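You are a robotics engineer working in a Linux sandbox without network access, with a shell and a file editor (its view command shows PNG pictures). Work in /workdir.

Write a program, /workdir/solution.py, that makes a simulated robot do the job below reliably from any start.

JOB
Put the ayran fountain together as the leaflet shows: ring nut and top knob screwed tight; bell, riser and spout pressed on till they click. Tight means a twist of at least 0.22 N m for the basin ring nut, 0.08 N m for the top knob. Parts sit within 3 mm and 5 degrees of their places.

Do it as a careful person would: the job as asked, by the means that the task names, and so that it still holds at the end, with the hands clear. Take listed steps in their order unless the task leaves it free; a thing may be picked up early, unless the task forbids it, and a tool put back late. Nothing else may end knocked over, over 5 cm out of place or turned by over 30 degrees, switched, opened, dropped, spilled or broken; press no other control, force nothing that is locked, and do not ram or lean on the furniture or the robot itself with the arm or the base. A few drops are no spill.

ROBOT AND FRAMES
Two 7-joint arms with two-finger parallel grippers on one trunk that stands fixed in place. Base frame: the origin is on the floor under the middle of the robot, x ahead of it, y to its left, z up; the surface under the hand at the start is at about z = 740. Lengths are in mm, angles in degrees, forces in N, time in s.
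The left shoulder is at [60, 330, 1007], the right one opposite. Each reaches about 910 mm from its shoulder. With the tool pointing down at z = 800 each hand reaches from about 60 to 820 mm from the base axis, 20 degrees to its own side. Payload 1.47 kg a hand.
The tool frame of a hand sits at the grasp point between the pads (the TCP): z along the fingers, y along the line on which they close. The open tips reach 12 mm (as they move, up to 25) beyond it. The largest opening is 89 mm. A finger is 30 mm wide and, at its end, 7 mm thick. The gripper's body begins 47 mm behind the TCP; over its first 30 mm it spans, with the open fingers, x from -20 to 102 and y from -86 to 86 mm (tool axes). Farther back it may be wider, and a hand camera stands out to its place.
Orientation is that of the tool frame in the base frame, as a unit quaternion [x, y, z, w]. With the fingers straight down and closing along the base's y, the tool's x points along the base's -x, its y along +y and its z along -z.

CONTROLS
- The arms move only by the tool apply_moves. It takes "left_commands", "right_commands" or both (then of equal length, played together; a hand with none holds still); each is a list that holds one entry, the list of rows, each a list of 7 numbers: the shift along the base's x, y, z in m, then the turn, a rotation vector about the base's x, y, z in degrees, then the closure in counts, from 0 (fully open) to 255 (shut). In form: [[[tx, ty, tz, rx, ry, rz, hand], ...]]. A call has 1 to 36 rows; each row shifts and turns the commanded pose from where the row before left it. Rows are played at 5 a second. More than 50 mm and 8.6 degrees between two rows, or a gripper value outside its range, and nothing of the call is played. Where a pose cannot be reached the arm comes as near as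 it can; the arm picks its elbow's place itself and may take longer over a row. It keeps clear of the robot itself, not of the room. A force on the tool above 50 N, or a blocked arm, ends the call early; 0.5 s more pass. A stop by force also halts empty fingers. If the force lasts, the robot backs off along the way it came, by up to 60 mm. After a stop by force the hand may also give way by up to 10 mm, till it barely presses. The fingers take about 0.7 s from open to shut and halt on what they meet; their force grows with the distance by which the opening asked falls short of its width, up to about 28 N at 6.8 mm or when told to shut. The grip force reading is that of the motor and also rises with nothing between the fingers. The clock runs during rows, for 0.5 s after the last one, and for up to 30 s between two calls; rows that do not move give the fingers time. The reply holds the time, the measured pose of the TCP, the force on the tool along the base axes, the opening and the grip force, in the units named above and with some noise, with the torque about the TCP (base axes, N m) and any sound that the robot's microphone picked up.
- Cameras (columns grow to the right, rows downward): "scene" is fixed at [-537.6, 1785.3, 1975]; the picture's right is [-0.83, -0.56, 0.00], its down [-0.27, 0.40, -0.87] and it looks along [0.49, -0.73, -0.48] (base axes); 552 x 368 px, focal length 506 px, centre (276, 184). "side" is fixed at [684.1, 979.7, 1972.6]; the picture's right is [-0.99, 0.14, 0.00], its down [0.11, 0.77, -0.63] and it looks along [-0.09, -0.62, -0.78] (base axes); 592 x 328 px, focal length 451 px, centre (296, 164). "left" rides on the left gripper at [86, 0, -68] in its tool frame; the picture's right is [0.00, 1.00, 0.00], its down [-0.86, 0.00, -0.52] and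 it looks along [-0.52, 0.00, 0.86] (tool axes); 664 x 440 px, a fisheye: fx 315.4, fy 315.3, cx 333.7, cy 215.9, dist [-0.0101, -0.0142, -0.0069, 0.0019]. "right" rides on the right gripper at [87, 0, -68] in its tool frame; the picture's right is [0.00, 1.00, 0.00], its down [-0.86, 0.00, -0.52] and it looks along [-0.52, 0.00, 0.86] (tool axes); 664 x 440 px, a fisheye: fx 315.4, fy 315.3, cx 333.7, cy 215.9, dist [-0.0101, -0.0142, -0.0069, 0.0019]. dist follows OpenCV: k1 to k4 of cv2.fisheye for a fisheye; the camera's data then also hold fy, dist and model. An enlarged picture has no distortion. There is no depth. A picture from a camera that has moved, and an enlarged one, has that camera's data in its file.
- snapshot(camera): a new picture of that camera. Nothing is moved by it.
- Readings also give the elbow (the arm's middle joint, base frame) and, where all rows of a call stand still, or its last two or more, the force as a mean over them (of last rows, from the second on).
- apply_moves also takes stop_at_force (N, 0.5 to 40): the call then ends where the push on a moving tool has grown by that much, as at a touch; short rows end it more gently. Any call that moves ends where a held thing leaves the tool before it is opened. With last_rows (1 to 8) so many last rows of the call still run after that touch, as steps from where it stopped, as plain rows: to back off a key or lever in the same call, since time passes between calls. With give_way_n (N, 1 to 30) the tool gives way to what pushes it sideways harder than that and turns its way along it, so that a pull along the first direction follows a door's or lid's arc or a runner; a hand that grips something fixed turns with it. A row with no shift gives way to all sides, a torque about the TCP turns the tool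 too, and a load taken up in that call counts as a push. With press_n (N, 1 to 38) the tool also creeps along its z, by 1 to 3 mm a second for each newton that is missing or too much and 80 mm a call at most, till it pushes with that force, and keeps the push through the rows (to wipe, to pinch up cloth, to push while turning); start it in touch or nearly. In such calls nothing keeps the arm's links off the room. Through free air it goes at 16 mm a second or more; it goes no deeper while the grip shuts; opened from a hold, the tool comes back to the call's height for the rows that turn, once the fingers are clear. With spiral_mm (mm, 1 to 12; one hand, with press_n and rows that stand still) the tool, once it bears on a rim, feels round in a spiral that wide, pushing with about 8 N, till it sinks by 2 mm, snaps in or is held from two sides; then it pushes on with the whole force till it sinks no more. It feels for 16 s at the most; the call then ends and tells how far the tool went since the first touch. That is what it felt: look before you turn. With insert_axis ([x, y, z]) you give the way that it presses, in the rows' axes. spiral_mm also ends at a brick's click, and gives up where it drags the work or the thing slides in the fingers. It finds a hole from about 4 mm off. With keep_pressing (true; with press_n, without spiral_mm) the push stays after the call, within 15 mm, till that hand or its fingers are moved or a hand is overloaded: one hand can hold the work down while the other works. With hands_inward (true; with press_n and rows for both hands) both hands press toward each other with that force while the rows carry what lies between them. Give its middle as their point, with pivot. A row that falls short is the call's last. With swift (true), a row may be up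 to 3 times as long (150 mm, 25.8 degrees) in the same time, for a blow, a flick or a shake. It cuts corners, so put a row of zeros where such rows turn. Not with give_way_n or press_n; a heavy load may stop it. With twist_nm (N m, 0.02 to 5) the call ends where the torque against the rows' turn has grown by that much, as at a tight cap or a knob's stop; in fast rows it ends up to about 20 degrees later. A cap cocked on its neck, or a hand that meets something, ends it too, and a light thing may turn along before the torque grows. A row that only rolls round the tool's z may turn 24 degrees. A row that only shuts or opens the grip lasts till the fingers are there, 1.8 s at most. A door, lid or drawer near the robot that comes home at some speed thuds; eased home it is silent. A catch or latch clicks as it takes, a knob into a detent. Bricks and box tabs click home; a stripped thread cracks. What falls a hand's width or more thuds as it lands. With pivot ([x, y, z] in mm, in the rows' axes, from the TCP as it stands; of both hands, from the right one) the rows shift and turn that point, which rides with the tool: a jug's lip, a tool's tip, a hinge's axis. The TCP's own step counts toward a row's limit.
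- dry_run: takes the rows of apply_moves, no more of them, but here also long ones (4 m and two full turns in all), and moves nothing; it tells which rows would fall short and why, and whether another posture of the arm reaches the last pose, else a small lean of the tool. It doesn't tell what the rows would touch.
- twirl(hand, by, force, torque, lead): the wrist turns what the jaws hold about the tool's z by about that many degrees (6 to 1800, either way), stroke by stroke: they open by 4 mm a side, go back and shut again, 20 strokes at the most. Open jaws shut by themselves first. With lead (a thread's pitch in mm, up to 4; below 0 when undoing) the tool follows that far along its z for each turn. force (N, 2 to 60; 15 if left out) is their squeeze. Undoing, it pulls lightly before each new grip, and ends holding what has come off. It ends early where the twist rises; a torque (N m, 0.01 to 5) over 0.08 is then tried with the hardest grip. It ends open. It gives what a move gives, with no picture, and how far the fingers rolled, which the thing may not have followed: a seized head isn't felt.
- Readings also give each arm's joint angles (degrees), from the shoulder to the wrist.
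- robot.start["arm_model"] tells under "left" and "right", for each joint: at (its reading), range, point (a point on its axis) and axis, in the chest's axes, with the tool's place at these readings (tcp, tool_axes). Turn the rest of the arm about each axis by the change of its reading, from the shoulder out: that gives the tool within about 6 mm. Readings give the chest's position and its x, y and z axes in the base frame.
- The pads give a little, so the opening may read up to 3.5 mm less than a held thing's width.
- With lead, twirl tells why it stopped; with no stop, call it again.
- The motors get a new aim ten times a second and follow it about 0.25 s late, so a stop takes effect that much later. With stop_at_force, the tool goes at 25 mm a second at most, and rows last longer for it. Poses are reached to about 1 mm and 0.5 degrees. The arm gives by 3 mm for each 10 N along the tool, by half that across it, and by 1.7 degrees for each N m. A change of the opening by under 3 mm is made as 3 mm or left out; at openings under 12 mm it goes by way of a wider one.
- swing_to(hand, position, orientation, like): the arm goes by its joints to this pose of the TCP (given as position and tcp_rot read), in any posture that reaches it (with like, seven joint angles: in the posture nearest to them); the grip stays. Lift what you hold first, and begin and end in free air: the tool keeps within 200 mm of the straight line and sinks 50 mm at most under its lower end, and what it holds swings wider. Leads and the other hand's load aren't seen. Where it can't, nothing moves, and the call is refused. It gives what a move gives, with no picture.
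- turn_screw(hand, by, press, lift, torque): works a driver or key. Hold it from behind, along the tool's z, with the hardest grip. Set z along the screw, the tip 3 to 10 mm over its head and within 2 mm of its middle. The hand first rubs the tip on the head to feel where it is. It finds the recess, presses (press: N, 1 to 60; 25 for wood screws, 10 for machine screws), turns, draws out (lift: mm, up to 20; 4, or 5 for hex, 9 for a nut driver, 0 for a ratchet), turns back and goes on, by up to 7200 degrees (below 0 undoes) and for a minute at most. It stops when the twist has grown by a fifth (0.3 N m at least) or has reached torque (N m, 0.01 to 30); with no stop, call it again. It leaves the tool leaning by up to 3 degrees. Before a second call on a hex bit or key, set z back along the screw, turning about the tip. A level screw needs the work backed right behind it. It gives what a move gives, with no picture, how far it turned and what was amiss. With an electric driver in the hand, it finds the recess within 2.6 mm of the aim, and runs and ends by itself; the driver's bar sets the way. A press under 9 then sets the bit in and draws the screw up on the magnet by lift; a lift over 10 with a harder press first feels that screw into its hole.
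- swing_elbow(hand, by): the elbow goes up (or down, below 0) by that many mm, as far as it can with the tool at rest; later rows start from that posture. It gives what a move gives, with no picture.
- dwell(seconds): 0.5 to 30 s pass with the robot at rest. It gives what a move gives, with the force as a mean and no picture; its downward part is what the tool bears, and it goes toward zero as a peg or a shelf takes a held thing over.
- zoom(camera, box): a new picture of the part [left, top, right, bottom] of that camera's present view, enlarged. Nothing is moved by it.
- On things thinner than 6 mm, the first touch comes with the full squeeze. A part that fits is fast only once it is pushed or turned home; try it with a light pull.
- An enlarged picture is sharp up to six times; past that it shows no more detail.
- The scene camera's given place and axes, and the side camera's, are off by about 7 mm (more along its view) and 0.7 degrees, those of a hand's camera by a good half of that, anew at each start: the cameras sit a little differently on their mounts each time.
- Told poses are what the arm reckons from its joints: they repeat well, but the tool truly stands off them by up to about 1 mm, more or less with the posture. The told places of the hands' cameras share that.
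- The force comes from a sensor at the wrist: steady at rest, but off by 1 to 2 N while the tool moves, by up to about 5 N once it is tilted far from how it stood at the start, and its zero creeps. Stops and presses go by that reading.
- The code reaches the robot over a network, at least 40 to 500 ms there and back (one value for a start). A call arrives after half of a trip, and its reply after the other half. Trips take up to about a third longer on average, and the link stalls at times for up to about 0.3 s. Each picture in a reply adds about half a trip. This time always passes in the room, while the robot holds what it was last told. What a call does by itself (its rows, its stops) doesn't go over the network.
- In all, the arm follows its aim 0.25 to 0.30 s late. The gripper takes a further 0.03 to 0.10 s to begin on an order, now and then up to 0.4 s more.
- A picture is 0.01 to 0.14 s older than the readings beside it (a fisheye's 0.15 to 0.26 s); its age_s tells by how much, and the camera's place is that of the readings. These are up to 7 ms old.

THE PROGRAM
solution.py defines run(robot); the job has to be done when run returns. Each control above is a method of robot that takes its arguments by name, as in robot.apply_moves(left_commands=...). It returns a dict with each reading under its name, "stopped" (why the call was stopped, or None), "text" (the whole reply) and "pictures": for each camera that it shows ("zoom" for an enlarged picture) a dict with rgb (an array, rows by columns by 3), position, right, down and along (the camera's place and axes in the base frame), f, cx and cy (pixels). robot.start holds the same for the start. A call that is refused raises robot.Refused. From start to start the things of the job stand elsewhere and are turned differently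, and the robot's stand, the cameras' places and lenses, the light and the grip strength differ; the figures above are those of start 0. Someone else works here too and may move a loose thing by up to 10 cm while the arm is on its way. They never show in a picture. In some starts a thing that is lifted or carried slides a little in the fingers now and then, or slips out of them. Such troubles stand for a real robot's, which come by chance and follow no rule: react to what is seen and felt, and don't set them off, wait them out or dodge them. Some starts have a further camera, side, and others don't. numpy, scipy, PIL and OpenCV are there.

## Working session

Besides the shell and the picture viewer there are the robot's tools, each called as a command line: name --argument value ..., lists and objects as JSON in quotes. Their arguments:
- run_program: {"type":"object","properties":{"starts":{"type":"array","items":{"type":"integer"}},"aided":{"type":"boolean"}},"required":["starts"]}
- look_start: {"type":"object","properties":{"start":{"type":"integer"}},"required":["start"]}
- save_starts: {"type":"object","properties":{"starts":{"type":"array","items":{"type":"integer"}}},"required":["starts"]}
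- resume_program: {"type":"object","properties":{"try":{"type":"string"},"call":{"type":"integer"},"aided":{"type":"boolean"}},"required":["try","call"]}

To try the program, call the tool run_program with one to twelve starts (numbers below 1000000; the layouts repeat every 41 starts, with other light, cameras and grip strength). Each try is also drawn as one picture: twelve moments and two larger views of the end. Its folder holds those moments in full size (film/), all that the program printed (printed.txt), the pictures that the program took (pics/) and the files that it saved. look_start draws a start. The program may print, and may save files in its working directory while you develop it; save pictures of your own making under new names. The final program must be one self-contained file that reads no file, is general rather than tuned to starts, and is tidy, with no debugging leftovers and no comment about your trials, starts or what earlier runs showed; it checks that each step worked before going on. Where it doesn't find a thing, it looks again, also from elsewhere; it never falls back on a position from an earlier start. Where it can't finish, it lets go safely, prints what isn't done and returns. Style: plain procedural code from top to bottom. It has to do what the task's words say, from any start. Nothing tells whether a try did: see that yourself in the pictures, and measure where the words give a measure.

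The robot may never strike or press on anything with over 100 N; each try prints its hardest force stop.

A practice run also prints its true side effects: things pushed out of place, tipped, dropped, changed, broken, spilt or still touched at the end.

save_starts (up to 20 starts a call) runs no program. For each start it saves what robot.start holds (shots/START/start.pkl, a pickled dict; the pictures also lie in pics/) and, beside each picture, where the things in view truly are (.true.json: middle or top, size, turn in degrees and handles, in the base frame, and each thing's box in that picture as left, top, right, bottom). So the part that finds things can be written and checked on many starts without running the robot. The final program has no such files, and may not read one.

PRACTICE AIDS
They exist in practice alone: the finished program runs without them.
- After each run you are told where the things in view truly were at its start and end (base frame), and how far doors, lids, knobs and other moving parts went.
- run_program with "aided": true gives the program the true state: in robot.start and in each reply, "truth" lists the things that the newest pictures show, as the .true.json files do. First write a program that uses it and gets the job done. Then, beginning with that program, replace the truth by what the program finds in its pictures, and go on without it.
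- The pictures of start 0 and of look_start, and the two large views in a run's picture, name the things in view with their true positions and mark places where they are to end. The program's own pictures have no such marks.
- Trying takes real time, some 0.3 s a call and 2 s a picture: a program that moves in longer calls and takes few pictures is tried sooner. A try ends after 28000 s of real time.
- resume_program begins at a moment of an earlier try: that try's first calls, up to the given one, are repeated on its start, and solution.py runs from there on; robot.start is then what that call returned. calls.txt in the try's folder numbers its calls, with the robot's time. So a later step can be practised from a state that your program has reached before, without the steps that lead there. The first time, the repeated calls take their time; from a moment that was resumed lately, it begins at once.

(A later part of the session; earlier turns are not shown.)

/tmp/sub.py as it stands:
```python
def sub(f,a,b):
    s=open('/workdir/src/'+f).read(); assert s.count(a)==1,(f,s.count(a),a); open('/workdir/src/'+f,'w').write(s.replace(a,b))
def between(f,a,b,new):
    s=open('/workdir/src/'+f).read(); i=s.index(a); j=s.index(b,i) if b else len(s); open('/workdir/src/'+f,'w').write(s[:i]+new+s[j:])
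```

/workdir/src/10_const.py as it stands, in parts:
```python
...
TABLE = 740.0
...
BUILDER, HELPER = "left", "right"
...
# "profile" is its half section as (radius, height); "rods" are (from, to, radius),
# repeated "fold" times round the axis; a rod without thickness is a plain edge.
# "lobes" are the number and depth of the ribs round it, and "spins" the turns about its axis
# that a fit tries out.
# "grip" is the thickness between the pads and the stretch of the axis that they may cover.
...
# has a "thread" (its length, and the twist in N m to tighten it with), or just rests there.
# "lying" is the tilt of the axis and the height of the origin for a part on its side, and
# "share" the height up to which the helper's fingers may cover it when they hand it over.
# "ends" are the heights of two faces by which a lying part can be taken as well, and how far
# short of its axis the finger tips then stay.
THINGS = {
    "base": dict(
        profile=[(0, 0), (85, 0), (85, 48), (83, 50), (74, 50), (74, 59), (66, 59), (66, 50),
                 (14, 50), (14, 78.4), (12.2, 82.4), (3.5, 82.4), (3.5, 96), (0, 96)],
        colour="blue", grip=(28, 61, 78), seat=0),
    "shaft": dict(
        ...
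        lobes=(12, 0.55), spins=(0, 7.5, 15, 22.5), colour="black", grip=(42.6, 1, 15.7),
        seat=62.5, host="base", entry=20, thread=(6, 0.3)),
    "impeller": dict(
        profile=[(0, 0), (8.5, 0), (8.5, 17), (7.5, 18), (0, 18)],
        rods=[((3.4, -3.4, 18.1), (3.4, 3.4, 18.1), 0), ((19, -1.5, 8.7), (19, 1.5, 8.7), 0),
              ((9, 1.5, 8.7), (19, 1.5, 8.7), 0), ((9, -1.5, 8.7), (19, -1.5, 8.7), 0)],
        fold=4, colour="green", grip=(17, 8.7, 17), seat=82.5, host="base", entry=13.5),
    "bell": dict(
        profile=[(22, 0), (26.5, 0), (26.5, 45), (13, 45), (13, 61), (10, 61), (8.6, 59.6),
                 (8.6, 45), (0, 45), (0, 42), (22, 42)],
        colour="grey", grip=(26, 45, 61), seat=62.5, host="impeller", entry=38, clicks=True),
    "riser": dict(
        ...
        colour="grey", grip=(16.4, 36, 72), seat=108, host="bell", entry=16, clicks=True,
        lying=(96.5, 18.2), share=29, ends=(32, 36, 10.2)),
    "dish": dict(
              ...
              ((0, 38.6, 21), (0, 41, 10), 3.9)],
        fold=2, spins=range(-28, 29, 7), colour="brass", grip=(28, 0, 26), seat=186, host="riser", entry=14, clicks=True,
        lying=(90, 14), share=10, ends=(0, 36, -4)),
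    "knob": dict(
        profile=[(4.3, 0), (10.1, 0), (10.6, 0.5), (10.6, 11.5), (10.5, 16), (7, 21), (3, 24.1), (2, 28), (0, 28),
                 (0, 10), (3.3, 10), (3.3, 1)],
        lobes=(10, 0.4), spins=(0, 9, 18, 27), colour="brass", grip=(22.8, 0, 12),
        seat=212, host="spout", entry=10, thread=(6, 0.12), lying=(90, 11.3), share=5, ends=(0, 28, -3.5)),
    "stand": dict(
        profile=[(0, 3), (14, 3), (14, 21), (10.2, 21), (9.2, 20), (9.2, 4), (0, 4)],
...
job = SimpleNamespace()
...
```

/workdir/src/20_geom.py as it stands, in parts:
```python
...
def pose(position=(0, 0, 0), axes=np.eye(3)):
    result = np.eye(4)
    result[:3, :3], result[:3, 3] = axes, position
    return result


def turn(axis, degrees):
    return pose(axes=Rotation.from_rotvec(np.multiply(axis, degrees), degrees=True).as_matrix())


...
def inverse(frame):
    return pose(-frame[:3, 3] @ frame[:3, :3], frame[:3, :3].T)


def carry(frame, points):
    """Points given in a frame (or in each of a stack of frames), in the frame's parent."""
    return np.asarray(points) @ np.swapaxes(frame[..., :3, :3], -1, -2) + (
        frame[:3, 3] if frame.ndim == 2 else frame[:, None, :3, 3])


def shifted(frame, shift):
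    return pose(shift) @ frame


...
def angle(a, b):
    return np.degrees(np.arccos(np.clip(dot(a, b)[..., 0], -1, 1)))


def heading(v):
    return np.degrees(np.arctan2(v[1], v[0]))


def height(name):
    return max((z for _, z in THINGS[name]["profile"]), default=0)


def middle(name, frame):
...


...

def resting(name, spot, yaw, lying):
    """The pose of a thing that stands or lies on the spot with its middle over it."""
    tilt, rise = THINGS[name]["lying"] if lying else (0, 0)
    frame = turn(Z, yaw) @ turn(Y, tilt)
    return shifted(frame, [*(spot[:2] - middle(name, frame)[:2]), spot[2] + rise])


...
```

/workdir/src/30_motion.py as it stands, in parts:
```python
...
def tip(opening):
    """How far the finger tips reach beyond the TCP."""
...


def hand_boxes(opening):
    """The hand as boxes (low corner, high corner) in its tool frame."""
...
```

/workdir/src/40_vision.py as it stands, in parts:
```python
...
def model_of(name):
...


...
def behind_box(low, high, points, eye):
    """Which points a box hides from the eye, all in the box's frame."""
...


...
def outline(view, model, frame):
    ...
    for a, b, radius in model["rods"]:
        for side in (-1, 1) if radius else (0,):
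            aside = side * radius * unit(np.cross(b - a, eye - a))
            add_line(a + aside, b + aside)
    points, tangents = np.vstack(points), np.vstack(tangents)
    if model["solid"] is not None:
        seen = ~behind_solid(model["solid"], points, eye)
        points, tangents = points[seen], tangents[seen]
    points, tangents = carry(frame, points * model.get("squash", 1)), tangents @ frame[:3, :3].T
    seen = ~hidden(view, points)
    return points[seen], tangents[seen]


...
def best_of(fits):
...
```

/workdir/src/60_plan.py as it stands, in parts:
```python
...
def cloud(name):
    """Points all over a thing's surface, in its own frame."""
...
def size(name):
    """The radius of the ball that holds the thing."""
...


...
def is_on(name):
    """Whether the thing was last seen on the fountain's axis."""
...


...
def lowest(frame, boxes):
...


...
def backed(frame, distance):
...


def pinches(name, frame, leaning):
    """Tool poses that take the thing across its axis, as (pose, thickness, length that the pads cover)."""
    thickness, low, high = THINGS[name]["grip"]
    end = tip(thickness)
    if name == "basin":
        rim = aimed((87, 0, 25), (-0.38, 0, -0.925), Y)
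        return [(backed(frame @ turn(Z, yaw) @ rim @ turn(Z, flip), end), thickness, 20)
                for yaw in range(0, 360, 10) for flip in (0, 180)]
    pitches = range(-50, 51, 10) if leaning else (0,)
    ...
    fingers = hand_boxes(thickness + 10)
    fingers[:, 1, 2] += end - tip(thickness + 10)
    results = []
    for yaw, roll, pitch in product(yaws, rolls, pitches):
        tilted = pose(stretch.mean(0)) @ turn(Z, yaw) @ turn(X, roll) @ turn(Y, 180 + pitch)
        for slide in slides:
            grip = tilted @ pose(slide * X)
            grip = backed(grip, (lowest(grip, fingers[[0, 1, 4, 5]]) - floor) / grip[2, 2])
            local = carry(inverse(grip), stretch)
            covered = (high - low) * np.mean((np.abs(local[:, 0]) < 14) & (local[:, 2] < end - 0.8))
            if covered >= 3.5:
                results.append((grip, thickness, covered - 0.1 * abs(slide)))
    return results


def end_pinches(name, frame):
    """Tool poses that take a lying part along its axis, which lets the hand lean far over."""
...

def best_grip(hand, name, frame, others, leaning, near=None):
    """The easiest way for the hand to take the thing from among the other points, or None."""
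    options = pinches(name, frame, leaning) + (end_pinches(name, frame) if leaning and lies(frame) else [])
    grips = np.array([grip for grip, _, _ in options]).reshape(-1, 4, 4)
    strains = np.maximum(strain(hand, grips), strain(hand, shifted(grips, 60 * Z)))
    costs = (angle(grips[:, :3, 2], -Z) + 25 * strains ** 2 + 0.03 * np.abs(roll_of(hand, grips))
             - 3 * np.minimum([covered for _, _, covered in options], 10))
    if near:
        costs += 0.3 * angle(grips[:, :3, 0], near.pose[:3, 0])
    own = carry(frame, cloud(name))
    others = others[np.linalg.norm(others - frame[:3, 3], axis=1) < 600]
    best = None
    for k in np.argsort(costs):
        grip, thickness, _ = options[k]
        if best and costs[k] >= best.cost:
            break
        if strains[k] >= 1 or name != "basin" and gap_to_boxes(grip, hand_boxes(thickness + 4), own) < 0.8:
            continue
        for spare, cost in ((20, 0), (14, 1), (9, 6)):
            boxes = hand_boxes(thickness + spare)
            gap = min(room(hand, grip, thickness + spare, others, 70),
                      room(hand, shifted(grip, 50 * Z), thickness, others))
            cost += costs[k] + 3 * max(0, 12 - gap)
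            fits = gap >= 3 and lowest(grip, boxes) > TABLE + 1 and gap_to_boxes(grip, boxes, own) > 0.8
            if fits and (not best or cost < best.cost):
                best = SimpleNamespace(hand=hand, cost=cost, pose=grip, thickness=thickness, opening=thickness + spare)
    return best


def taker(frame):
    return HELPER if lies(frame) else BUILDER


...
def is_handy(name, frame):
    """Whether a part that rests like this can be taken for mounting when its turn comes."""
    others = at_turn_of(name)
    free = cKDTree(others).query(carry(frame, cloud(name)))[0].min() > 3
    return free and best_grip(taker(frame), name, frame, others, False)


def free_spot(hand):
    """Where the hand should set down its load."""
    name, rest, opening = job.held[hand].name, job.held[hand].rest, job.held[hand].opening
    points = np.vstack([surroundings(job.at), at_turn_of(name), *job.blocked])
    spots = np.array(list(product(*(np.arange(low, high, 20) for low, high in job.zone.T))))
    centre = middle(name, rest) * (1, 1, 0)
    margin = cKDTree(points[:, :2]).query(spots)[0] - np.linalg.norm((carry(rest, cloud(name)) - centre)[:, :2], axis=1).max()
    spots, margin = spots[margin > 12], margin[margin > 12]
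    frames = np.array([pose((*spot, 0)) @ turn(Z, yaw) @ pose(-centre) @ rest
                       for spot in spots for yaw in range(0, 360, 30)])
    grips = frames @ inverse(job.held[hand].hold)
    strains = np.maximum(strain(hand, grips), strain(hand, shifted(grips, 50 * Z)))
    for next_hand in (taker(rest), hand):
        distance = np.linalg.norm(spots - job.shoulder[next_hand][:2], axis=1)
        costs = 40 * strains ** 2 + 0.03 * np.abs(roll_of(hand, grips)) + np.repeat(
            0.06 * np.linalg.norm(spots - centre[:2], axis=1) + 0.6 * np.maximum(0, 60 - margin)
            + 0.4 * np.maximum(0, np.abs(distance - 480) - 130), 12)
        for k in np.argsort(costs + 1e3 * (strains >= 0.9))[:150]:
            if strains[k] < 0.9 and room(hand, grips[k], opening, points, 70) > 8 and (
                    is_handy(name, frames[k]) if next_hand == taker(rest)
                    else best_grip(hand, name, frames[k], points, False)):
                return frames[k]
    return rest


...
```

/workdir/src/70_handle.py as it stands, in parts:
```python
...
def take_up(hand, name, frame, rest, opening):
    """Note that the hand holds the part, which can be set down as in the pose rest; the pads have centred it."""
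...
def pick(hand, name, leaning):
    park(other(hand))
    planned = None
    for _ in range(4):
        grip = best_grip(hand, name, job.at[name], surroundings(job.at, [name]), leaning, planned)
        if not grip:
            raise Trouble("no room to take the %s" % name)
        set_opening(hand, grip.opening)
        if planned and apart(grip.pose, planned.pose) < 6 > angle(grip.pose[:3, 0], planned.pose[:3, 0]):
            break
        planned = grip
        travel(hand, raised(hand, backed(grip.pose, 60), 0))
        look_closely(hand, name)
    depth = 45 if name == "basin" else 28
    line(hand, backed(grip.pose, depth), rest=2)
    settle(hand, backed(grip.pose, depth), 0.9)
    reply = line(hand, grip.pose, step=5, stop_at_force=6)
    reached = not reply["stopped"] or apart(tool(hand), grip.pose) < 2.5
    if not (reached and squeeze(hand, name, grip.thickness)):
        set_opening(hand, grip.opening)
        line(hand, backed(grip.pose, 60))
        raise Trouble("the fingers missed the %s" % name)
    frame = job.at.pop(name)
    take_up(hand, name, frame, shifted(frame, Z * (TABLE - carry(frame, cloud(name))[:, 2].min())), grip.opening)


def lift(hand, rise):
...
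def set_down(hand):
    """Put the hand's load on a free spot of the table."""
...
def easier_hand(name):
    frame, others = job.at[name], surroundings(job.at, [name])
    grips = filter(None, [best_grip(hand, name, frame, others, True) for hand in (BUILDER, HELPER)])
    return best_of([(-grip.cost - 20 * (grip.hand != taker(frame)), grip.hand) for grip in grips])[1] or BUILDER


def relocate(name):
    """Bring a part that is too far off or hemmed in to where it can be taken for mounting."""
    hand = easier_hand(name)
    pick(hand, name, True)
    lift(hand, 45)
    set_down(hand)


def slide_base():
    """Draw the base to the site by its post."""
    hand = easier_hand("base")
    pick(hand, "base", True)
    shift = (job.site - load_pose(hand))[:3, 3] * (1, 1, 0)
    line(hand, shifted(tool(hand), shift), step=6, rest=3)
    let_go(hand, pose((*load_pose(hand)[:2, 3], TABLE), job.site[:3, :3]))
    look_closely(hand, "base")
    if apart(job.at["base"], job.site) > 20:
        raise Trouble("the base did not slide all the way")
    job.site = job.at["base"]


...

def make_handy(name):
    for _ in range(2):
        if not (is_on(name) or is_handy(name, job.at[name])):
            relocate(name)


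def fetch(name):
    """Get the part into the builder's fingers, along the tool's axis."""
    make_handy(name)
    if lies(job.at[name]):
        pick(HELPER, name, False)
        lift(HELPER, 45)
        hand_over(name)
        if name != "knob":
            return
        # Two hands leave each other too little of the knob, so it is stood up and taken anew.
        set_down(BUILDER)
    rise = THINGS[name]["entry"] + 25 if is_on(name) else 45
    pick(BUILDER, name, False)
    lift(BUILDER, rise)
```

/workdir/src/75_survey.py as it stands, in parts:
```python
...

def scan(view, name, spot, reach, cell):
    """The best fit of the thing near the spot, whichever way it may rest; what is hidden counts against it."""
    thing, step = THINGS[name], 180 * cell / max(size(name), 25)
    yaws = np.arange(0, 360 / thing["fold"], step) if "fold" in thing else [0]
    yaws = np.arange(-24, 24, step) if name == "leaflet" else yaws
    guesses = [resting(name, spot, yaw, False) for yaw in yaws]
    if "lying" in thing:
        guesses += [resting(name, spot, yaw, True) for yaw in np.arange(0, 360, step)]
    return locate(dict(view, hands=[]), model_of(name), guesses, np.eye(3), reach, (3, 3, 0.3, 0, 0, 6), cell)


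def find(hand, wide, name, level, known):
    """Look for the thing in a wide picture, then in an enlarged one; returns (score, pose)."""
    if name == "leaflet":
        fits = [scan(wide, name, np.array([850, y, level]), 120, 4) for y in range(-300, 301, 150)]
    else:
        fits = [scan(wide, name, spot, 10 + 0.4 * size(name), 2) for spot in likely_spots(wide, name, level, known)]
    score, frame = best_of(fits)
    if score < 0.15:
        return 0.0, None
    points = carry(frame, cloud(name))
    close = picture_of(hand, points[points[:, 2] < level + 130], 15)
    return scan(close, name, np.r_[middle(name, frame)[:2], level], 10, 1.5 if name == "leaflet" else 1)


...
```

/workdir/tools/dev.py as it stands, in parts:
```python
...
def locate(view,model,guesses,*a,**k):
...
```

```bash
cd /workdir
python3 - <<'E'
exec(open('/tmp/sub.py').read())
sub('10_const.py','''# "lying" is the tilt of the axis and the height of the origin for a part on its side, and
# "share" the height up to which the helper's fingers may cover it when they hand it over.
# "ends" are the heights of two faces by which a lying part can be taken as well, and how far
# short of its axis the finger tips then stay.
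''','''# "rests" are the ways in which a part can lie, each a step farther from upright, as the turn
# about its axis, the tilt of that axis and the height of the origin.  A part with a "share" is
# handed over from the first of them, the helper's fingers covering it up to that height.
# "ends" are the heights of two faces by which it can then be taken as well, and how far short
# of its axis the finger tips stay.  In any other rest a part is upset, and is righted by its
# "purchase": the thickness between the pads and the ends of the line that they are to cover.
''')
sub('10_const.py','''# repeated "fold" times round the axis; a rod without thickness is a plain edge.
''','''# repeated "fold" times round the axis; a rod without thickness is a plain edge.
# "fins" are boxes, by their far corner, that hide what lies behind them.
''')
sub('10_const.py','''        seat=62.5, host="base", entry=20, thread=(6, 0.3)),''','''        seat=62.5, host="base", entry=20, thread=(6, 0.3),
        rests=[(0, 90, 20.8)], purchase=(42.2, (0, 0, 1), (0, 0, 15))),''')
between('10_const.py','''        rods=[((3.4, -3.4, 18.1)''','''    "bell": dict(''','''        rods=[((3.4, -3.4, 18.1), (3.4, 3.4, 18.1), 0)] + [((19, -1.5, z), (19, 1.5, z), 0) for z in (0, 8.7)]
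        + [((9, y, z), (19, y, z), 0) for y in (-1.5, 1.5) for z in (0, 8.7)]
        + [((19, y, 0), (19, y, 8.7), 0) for y in (-1.5, 1.5)],
        fins=[(18.8, 1.3, 8.5), (1.3, 18.8, 8.5)], fold=4, colour="green", grip=(17, 8.7, 17),
        seat=82.5, host="base", entry=13.5,
        rests=[(45, 90, 14.5), (45, 126, 16.9), (45, 179.5, 18)], purchase=(29, (-9.5, 9.5, 0), (-9.5, 9.5, 8.7))),
''')
sub('10_const.py','''host="impeller", entry=38, clicks=True),''','''host="impeller", entry=38, clicks=True,
        rests=[(0, 90, 26.5), (0, 130, 49.3), (0, 179.5, 61)], purchase=(53, (0, 0, 15), (0, 0, 40))),''')
sub('10_const.py','lying=(96.5, 18.2), share=29','rests=[(0, 96.5, 18.2)], share=29')
between('10_const.py','''        fold=2, spins''','''    "knob": dict(''','''        fold=2, spins=range(-28, 29, 7), colour="brass", grip=(28, 0, 26),
        seat=186, host="riser", entry=14, clicks=True,
        rests=[(0, 90, 14), (0, 135, 26.9)], share=10, ends=(0, 36, -4), purchase=(28, (0, 0, 1), (0, 0, 15))),
''')
sub('10_const.py','''thread=(6, 0.12), lying=(90, 11.3), share=5, ends=(0, 28, -3.5)),''','''thread=(6, 0.12),
        rests=[(0, 90, 11.3), (0, 125, 17.8)], share=5, ends=(0, 28, -3.5), purchase=(22.8, (0, 0, 1), (0, 0, 12))),''')
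between('20_geom.py','def resting(',None,'''def rests_of(name):
    return [(0, 0, 0)] + THINGS[name].get("rests", [])


def resting(name, spot, yaw, rest):
    """The pose of a thing that stands or lies on the spot with its middle over it."""
    spin, tilt, rise = rest
    frame = turn(Z, yaw) @ turn(Y, tilt) @ turn(Z, spin)
    return shifted(frame, [*(spot[:2] - middle(name, frame)[:2]), spot[2] + rise])


def steps_from_upright(name, frame):
    return np.argmin([abs(angle(frame[:3, 2], Z) - tilt) for _, tilt, _ in rests_of(name)])


def lies(frame):
    return frame[2, 2] < 0.5


def upset(name, frame):
    return steps_from_upright(name, frame) > ("share" in THINGS[name])


def righted(name, frame):
    """The pose of an upset part once it has been set down a step nearer to upright."""
    rest = rests_of(name)[steps_from_upright(name, frame) - 1]
    return resting(name, np.r_[middle(name, frame)[:2], TABLE], heading(frame[:3, 2]), rest)


''')
sub('40_vision.py','''    points, tangents = carry(frame, points * model''','''    for corner in model.get("fins", []):
        seen = ~behind_box(np.array([-corner[0], -corner[1], 0.2]), np.array(corner), points, eye)
        points, tangents = points[seen], tangents[seen]
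    points, tangents = carry(frame, points * model''')
between('75_survey.py','def scan(','def find(','''def scan(view, name, spot, reach, cell):
    """The best fit of the thing near the spot, whichever way it may rest; what is hidden counts against it."""
    fold, step = THINGS[name].get("fold"), 180 * cell / max(size(name), 25)
    fits = []
    for rest in rests_of(name):
        span = 360 if 0 < rest[1] < 170 else 360 / fold if fold else step
        yaws = np.arange(-24, 24, step) if name == "leaflet" else np.arange(0, span, step)
        for sector in np.array_split(yaws, 1 + 5 * (span == 360 and cell == 1)):
            guesses = [resting(name, spot, yaw, rest) for yaw in sector]
            fits.append(locate(dict(view, hands=[]), model_of(name), guesses, np.eye(3), reach,
                               (3, 3, 0.3, 0, 0, 6), cell))
    return best_of(fits)


''')
sub('60_plan.py','''def best_grip(''','''def righting_pinches(name, frame, leaning):
    """Tool poses that take an upset part; unless they are to lean freely, they can set it down righted too."""
    thickness, *ends = THINGS[name]["purchase"]
    stretch, end = carry(frame, np.linspace(*ends, 24)), tip(thickness)
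    moves = np.array([np.eye(4)] + [righted(name, frame) @ inverse(frame)] * (not leaning))
    boxes = hand_boxes(thickness + 10)
    boxes[:, 1, 2] += end - tip(thickness + 10)
    results = []
    for flip, pitch, slide in product((0, 180), range(-55, 56, 5), range(-12, 13, 4)):
        grip = pose(stretch.mean(0)) @ turn(Z, heading(frame[:3, 2]) + flip) @ turn(Y, 180 + pitch) @ pose(slide * X)
        if angle((moves @ grip)[:, :3, 2], -Z).max() < 56:
            depths = [(TABLE + 2.5 - lowest(held, boxes)) / held[2, 2] for held in moves @ grip]
            grip = backed(grip, -min(14 - end, *depths))
            covered = cover(grip, stretch, end)
            if covered >= 3.5:
                results.append((grip, thickness, covered - 0.1 * abs(slide)))
    return results


def best_grip(''')
sub('60_plan.py','''def pinches(name''','''def cover(grip, stretch, end):
    """How much of the line through these points lies between the pads."""
    local = carry(inverse(grip), stretch)
    return np.linalg.norm(stretch[-1] - stretch[0]) * np.mean((np.abs(local[:, 0]) < 14) & (local[:, 2] < end - 0.8))


def pinches(name''')
sub('60_plan.py','''            local = carry(inverse(grip), stretch)
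            covered = (high - low) * np.mean((np.abs(local[:, 0]) < 14) & (local[:, 2] < end - 0.8))
''','''            covered = cover(grip, stretch, end)
''')
sub('60_plan.py','''    options = pinches(name, frame, leaning) + (end_pinches(name, frame) if leaning and lies(frame) else [])
''','''    if upset(name, frame):
        options = righting_pinches(name, frame, leaning)
    else:
        options = pinches(name, frame, leaning) + (end_pinches(name, frame) if leaning and lies(frame) else [])
''')
sub('60_plan.py','''def taker(frame):
    return HELPER if lies(frame) else BUILDER
''','''def taker(name, frame):
    """The hand that takes a part that rests like this: the nearer one rights it, the helper turns it."""
    return BUILDER if not lies(frame) or upset(name, frame) and frame[1, 3] > 0 else HELPER
''')
sub('60_plan.py','''    """Whether a part that rests like this can be taken for mounting when its turn comes."""''','''    """Whether a part that rests like this can be taken for its next step when its turn comes."""''')
sub('60_plan.py','best_grip(taker(frame), name','best_grip(taker(name, frame), name')
sub('60_plan.py','for next_hand in (taker(rest), hand):','for next_hand in (taker(name, rest), hand):')
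sub('60_plan.py','if next_hand == taker(rest)','if next_hand == taker(name, rest)')
sub('70_handle.py','grip.hand != taker(frame)','grip.hand != taker(name, frame)')
sub('70_handle.py','''    take_up(hand, name, frame, shifted(frame, Z * (TABLE - carry(frame, cloud(name))[:, 2].min())), grip.opening)
''','''    rest = shifted(frame, Z * (TABLE - carry(frame, cloud(name))[:, 2].min()))
    take_up(hand, name, frame, righted(name, frame) if upset(name, frame) and not leaning else rest, grip.opening)
''')
between('70_handle.py','def relocate(','def slide_base(','''def relocate(hand, name, leaning):
    pick(hand, name, leaning)
    lift(hand, 45)
    set_down(hand)


''')
between('70_handle.py','def make_handy(','def fetch(','''def make_handy(name):
    """Move a part that is too far off or hemmed in to where it can be taken, and right it if it is upset."""
    for _ in range(2):
        if not (is_on(name) or is_handy(name, job.at[name])):
            relocate(easier_hand(name), name, True)
    if upset(name, job.at[name]):
        relocate(taker(name, job.at[name]), name, False)
        make_handy(name)


''')
E
grep -n 'taker\|resting(\|lies(\|relocate' src/[1-8]*.py tools/simplan.py tools/dev.py | cut -c1-150; tools/b.sh; python3 -c "import solution"; ls runs/*/v_*.pkl | wc -l; cat tools/simplan.py
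```

```text
src/20_geom.py:76:def resting(name, spot, yaw, rest):
src/20_geom.py:87:def lies(frame):
src/20_geom.py:98:    return resting(name, np.r_[middle(name, frame)[:2], TABLE], heading(frame[:3, 2]), rest)
src/60_plan.py:83:    if lies(frame):
src/60_plan.py:138:        options = pinches(name, frame, leaning) + (end_pinches(name, frame) if leaning and lies(frame) else [])
src/60_plan.py:165:def taker(name, frame):
src/60_plan.py:167:    return BUILDER if not lies(frame) or upset(name, frame) and frame[1, 3] > 0 else HELPER
src/60_plan.py:181:    return free and best_grip(taker(name, frame), name, frame, others, False)
src/60_plan.py:196:    for next_hand in (taker(name, rest), hand):
src/60_plan.py:203:                    is_handy(name, frames[k]) if next_hand == taker(name, rest)
src/70_handle.py:57:    turns = turns if lies(frame) or "rods" in THINGS[name] else [0]
src/70_handle.py:167:    return best_of([(-grip.cost - 20 * (grip.hand != taker(name, frame)), grip.hand) for grip in grips])[1] or BUILDER
src/70_handle.py:170:def relocate(hand, name, leaning):
src/70_handle.py:250:            relocate(easier_hand(name), name, True)
src/70_handle.py:252:        relocate(taker(name, job.at[name]), name, False)
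src/70_handle.py:259:    if lies(job.at[name]):
src/75_survey.py:37:            guesses = [resting(name, spot, yaw, rest) for yaw in sector]
tools/simplan.py:24:        job.at[n]=resting(n,np.r_[c[:2],TABLE],yaw,t['tilt']>45)
tools/simplan.py:45:    pick(taker(job.at[name]),name,False); job.held.clear(); job.at[name]=seat(name,job.at['base']); job.built.append(name)
tools/dev.py:60:        job.at[n]=resting(n,np.r_[c[:2],TABLE],yaw,t['tilt']>45)
tools/dev.py:68:            log('CMP',n,'err',(middle(n,F)-t['centre']).round(1),'lies' if lies(F) else '','yaw %.0f'%heading(F[:3,2] if lies(F) else 
tools/dev.py:85:for _n in 'survey lay_out mount relocate slide_base hand_over set_down pick free_hands look_at_shaft lower set_on check_seat screw_kno
2481
import sys,pickle,json,time,glob
sys.path.insert(0,'/workdir')
import numpy as np
src=''.join(open(f).read() for f in sorted(glob.glob('/workdir/src/[1-9]*.py')))
NAMES={"base":"fountain base","gasket":"basin gasket","basin":"copper basin","ring nut":"basin ring nut","impeller":"pump impeller","bell":"pump bell","riser":"riser tube","dish":"foam dish","spout":"twin spout","knob":"top knob","stand":"tube stand","leaflet":"leaflet"}
exec(src)
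class R:
    start=pickle.load(open('/workdir/shots/0/start.pkl','rb'))
    class Refused(Exception): pass
def truth(s):
    T={}
    for f in glob.glob(f'/workdir/shots/{s}/pics/*.true.json')+glob.glob(f'/workdir/shots/{s+41}/pics/*.true.json'):
        t=json.load(open(f)); t=t.get('things',t) if isinstance(t,dict) else t
        for x in t: T.setdefault(x['name'],x)
    return T
def load(s):
    begin(R); T=truth(s)
    for n,tn in NAMES.items():
        if tn not in T: continue
        t=T[tn]; c=np.array(t['centre'],float)
        if n=='leaflet':
            F=pose([*c[:2],TABLE])@turn(Z,t['yaw']+90); job.at[n]=F@pose(-94*X); continue
        yaw={'spout':t['yaw']-90,'riser':t['yaw']+(-62 if s%2 else 62)}.get(n,t['yaw'])
        job.at[n]=resting(n,np.r_[c[:2],TABLE],yaw,t['tilt']>45)
    places = np.array([frame[:2, 3] for frame in job.at.values()])
    job.zone = np.array([places.min(0) - 40, places.max(0) + 40])
EV=[]
def pick(hand,name,leaning):
    g=best_grip(hand,name,job.at[name],surroundings(job.at,[name]),leaning)
    if not g: raise Trouble("no room to take the %s"%name)
    frame=job.at.pop(name); hold=inverse(g.pose)@frame
    job.held[hand]=SimpleNamespace(name=name,hold=hold,rest=frame,opening=g.opening,cost=g.cost,tag='%s%s'%('^%d'%angle(g.pose[:3,2],-Z) if angle(g.pose[:3,2],-Z)>25 else '','E' if g.thickness!=THINGS[name]['grip'][0] else ''))
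def lift(*a): pass
def set_down(hand):
    load=job.held[hand]; spot=free_spot(hand); job.held.pop(hand); job.at[load.name]=spot
    EV.append('%s:%s%s'%(hand[0],load.name+load.tag,'' if apart(spot,load.rest)>1 else '(SAME)'))
def slide_base():
    hand=easier_hand('base'); pick(hand,'base',True); old=job.held.pop(hand).rest; job.at['base']=job.site
    track=[carry(f,cloud('base')) for f in np.linspace(old,job.site,8)]
    hit=[n for n in job.at if n!='base' and not is_on(n) and cKDTree(np.vstack(track)).query(carry(job.at[n],cloud(n)))[0].min()<3]
    EV.append('slide%s%d%s'%(hand[0],apart(old,job.site),'HIT%s'%hit if hit else ''))
def mount(name):
    if name not in job.at: job.built.append(name); return
    make_handy(name)
    pick(taker(job.at[name]),name,False); job.held.clear(); job.at[name]=seat(name,job.at['base']); job.built.append(name)
def disturb(rng):
    for _ in range(100):
        n=rng.choice([n for n in job.at if n in ORDER]); a=rng.uniform(0,6.28); f=shifted(job.at[n],rng.uniform(40,100)*np.array([np.cos(a),np.sin(a),0]))
        if cKDTree(surroundings(job.at,[n])[:,:2]).query(carry(f,cloud(n))[:,:2])[0].min()>15 and min(np.linalg.norm(f[:2,3]-job.shoulder[h][:2]) for h in job.shoulder)<790 and f[0,3]>300:
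            job.at[n]=f; return n
if __name__=='__main__':
    seed=int(sys.argv[1])
    for s in map(int,sys.argv[2:]):
        load(s); EV.clear(); t=time.process_time(); rng=np.random.default_rng(seed*100+s)
        for _ in range(3*(seed>0)): disturb(rng)
        try:
            lay_out(); EV.append('|')
            for n in ORDER: mount(n)
            res=''
        except Trouble as e: res='FAIL %s'%e
        print(s,res,' '.join(EV),'site %d,%d'%tuple(job.site[:2,3]),'%.0fs'%(time.process_time()-t),flush=True)
```

```bash
cd /workdir; ls; wc -l src/*.py tools/*; ls runs | tail -20
```

```text
pics
runs
shots
solution.py
src
start0
tools
   130 src/10_const.py
   100 src/20_geom.py
   153 src/30_motion.py
   224 src/40_vision.py
    50 src/50_camera.py
   263 src/60_plan.py
   271 src/70_handle.py
    94 src/75_survey.py
   298 src/80_build.py
   125 src/xlib.py
     5 tools/b.sh
    99 tools/dev.py
     4 tools/ev.sh
    31 tools/fing.py
    78 tools/geo.py
    42 tools/geo1.py
    83 tools/geo2.py
    17 tools/handgrid.py
    24 tools/lay.py
     4 tools/lg.sh
     2 tools/mk.sh
    13 tools/mont.py
     4 tools/ov.sh
    49 tools/shape.py
    61 tools/simplan.py
     2 tools/sp.sh
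    12 tools/summ.py
    15 tools/top.py
    14 tools/truth.py
    17 tools/unused.py
  2284 total
038_start0
039_start0
040_start0
041_start115
041_start47
041_start50
041_start54
041_start57
041_start61
041_start67
041_start70
041_start78
041_start81
041_start84
041_start85
042_start115
043_start115
044_start115
045_start115
046_start115
```

```bash
cd /workdir; cat src/10_const.py
```

```text
"""Put the ayran fountain together as its leaflet shows.

The parts are found and measured by fitting their outlines to the pictures of the
hand cameras.  The left hand builds; the right hand fetches what the left cannot
reach and turns the parts that lie on their sides.  Lengths are in mm, angles in
degrees, forces in N, and a pose is a 4 x 4 matrix in the robot's base frame.
"""
from itertools import product
from types import SimpleNamespace

import cv2
import numpy as np
from scipy.spatial import cKDTree
from scipy.spatial.transform import Rotation

TABLE = 740.0
X, Y, Z = np.eye(3)
BUILDER, HELPER = "left", "right"
SIDE = {"left": 1, "right": -1}

# ---------------------------------------------------------------- the things
# The leaflet's origin is the middle of its lower edge; its sheet leans back along this direction.
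UP_THE_SHEET = np.array([np.sin(0.5), 0, np.cos(0.5)])

# A thing's z axis is the fountain's axis and its origin the middle of its underside.
# "profile" is its half section as (radius, height); "rods" are (from, to, radius),
# repeated "fold" times round the axis; a rod without thickness is a plain edge.
# "fins" are boxes, by their far corner, that hide what lies behind them.
# "lobes" are the number and depth of the ribs round it, and "spins" the turns about its axis
# that a fit tries out.
# "grip" is the thickness between the pads and the stretch of the axis that they may cover.
# "seat" is the height of the underside in the finished fountain, "host" the part that takes
# it, and "entry" how far above its seat it meets that part.  A part either "clicks" home, or
# has a "thread" (its length, and the twist in N m to tighten it with), or just rests there.
# "rests" are the ways in which a part can lie, each a step farther from upright, as the turn
# about its axis, the tilt of that axis and the height of the origin.  A part with a "share" is
# handed over from the first of them, the helper's fingers covering it up to that height.
# "ends" are the heights of two faces by which it can then be taken as well, and how far short
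# of its axis the finger tips stay.  In any other rest a part is upset, and is righted by its
# "purchase": the thickness between the pads and the ends of the line that they are to cover.
THINGS = {
    "base": dict(
        profile=[(0, 0), (85, 0), (85, 48), (83, 50), (74, 50), (74, 59), (66, 59), (66, 50),
                 (14, 50), (14, 78.4), (12.2, 82.4), (3.5, 82.4), (3.5, 96), (0, 96)],
        colour="blue", grip=(28, 61, 78), seat=0),
    "shaft": dict(
        profile=[(0, 82), (2.9, 82), (2.9, 95.5), (0, 95.5)],
        rods=[((2.8, -2.5, 96), (2.8, 2.5, 96), 0), ((3, -2.5, 82.5), (3, 2.5, 82.5), 0),
              ((2.8, 2.8, 83), (2.8, 2.8, 95), 0)],
        fold=4),
    "gasket": dict(
        profile=[(15.8, 0), (26, 0), (26, 9), (15.8, 9), (14.6, 7.8), (14.6, 1.2)],
        colour="red", grip=(52, 0, 9), seat=50, host="base", entry=32.4),
    "basin": dict(
        profile=[(15, 0), (79, 0), (105.3, 59.2), (101, 59.5), (80.4, 4.1), (15, 2.9)],
        colour="copper", grip=(4, 0, 60), seat=59, host="base", entry=23.4),
    "ring nut": dict(
        profile=[(15.5, 0), (20.1, 0), (20.4, 0.3), (20.4, 15.6), (20.1, 15.9), (15.5, 15.9), (14.5, 14.9), (14.5, 1)],
        lobes=(12, 0.55), spins=(0, 7.5, 15, 22.5), colour="black", grip=(42.6, 1, 15.7),
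        seat=62.5, host="base", entry=20, thread=(6, 0.3),
        rests=[(0, 90, 20.8)], purchase=(42.2, (0, 0, 1), (0, 0, 15))),
    "impeller": dict(
        profile=[(0, 0), (8.5, 0), (8.5, 17), (7.5, 18), (0, 18)],
        rods=[((3.4, -3.4, 18.1), (3.4, 3.4, 18.1), 0)] + [((19, -1.5, z), (19, 1.5, z), 0) for z in (0, 8.7)]
        + [((9, y, z), (19, y, z), 0) for y in (-1.5, 1.5) for z in (0, 8.7)]
        + [((19, y, 0), (19, y, 8.7), 0) for y in (-1.5, 1.5)],
        fins=[(18.8, 1.3, 8.5), (1.3, 18.8, 8.5)], fold=4, colour="green", grip=(17, 8.7, 17),
        seat=82.5, host="base", entry=13.5,
        rests=[(45, 90, 14.5), (45, 126, 16.9), (45, 179.5, 18)], purchase=(29, (-9.5, 9.5, 0), (-9.5, 9.5, 8.7))),
    "bell": dict(
        profile=[(22, 0), (26.5, 0), (26.5, 45), (13, 45), (13, 61), (10, 61), (8.6, 59.6),
                 (8.6, 45), (0, 45), (0, 42), (22, 42)],
        colour="grey", grip=(26, 45, 61), seat=62.5, host="impeller", entry=38, clicks=True,
        rests=[(0, 90, 26.5), (0, 130, 49.3), (0, 179.5, 61)], purchase=(53, (0, 0, 15), (0, 0, 40))),
    "riser": dict(
        profile=[(6.9, 0), (7.2, 0), (8.3, 1.5), (8.3, 32), (14.5, 32), (14.5, 36), (8.3, 36), (8.3, 90),
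                 (7.2, 92), (6.9, 92)],
        colour="grey", grip=(16.4, 36, 72), seat=108, host="bell", entry=16, clicks=True,
        rests=[(0, 96.5, 18.2)], share=29, ends=(32, 36, 10.2)),
    "dish": dict(
        profile=[(8.9, 0), (35.7, 0), (55.5, 21.5), (53, 21.5), (34.5, 2.5), (12.5, 2.5), (12.5, 31.6),
                 (10.1, 31.6), (8.9, 30.4)],
        colour="copper", grip=(25, 9, 31), seat=144, host="riser", entry=56),
    "spout": dict(
        profile=[(9.9, 0), (14, 0), (14, 24), (12, 26), (3, 26), (3, 34.5), (2, 36), (0, 36), (0, 14),
                 (8.6, 14), (8.6, 1.3)],
        rods=[((0, 14, 21.2), (0, 24.5, 27.2), 3.9), ((0, 26, 27.8), (0, 36.3, 24.6), 3.9),
              ((0, 38.6, 21), (0, 41, 10), 3.9)],
        fold=2, spins=range(-28, 29, 7), colour="brass", grip=(28, 0, 26),
        seat=186, host="riser", entry=14, clicks=True,
        rests=[(0, 90, 14), (0, 135, 26.9)], share=10, ends=(0, 36, -4), purchase=(28, (0, 0, 1), (0, 0, 15))),
    "knob": dict(
        profile=[(4.3, 0), (10.1, 0), (10.6, 0.5), (10.6, 11.5), (10.5, 16), (7, 21), (3, 24.1), (2, 28), (0, 28),
                 (0, 10), (3.3, 10), (3.3, 1)],
        lobes=(10, 0.4), spins=(0, 9, 18, 27), colour="brass", grip=(22.8, 0, 12),
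        seat=212, host="spout", entry=10, thread=(6, 0.12),
        rests=[(0, 90, 11.3), (0, 125, 17.8)], share=5, ends=(0, 28, -3.5), purchase=(22.8, (0, 0, 1), (0, 0, 12))),
    "stand": dict(
        profile=[(0, 3), (14, 3), (14, 21), (10.2, 21), (9.2, 20), (9.2, 4), (0, 4)],
        rods=[((35, -35, 3), (35, 0, 3), 0), ((35, 0, 3), (35, 35, 3), 0)],
        fold=4, colour="grey"),
    "leaflet": dict(
        profile=[],
        rods=[(w * UP_THE_SHEET - 210 * Y, w * UP_THE_SHEET + 210 * Y, 0) for w in (0, 7, 95)]
        + [(y * Y, y * Y + 150 * UP_THE_SHEET, 0) for y in (-210, -201, -100.5, 0, 100.5, 201, 210)]),
}
ORDER = ["gasket", "basin", "ring nut", "impeller", "bell", "riser", "dish", "spout", "knob"]
SEARCH_ORDER = ["leaflet", "base", "basin", "dish", "gasket", "impeller", "spout", "knob", "ring nut", "stand",
                "bell", "riser"]
LOOKOUTS = [(HELPER, 570, -80), (HELPER, 570, -330), (BUILDER, 570, 80), (BUILDER, 570, 330),
            (BUILDER, 440, 200), (BUILDER, 640, 220), (HELPER, 440, -200), (HELPER, 640, -220)]
FAIR, SURE = 0.3, 0.55
SWIVELS = (0, -2, 2, -5, 5, -9, 9, -13, 13, -17, 17, -22, 22, -27, 27, -32, 32)
HUES = {"red": 2, "copper": 18, "brass": 41, "green": 133, "blue": 219}

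# Straight stretches of the open fingers' outline as the hand's own camera sees it (tool frame).
FINGER_EDGES = [((9.2, 44.6, 11.38), (-9.5, 44.6, 11.38)), ((-15.2, 44.6, 4.9), (-15.2, 44.6, -23.7)),
                ((13, 51.5, 12.2), (13, 48, 12.2)), ((15, 51.8, 7.7), (15, 51.8, -4.7)),
                ((8, 58, -2.4), (8, 58, -22.5)), ((7, 65.78, -34.8), (7, 71.81, -40.99))]
OPEN = 88.8
# The force (N) with which the top of the fountain and the hand resist a millimetre of offset between them.
SWAY = 2.0

job = SimpleNamespace()


class Trouble(Exception):
    """A step did not go as planned."""
```

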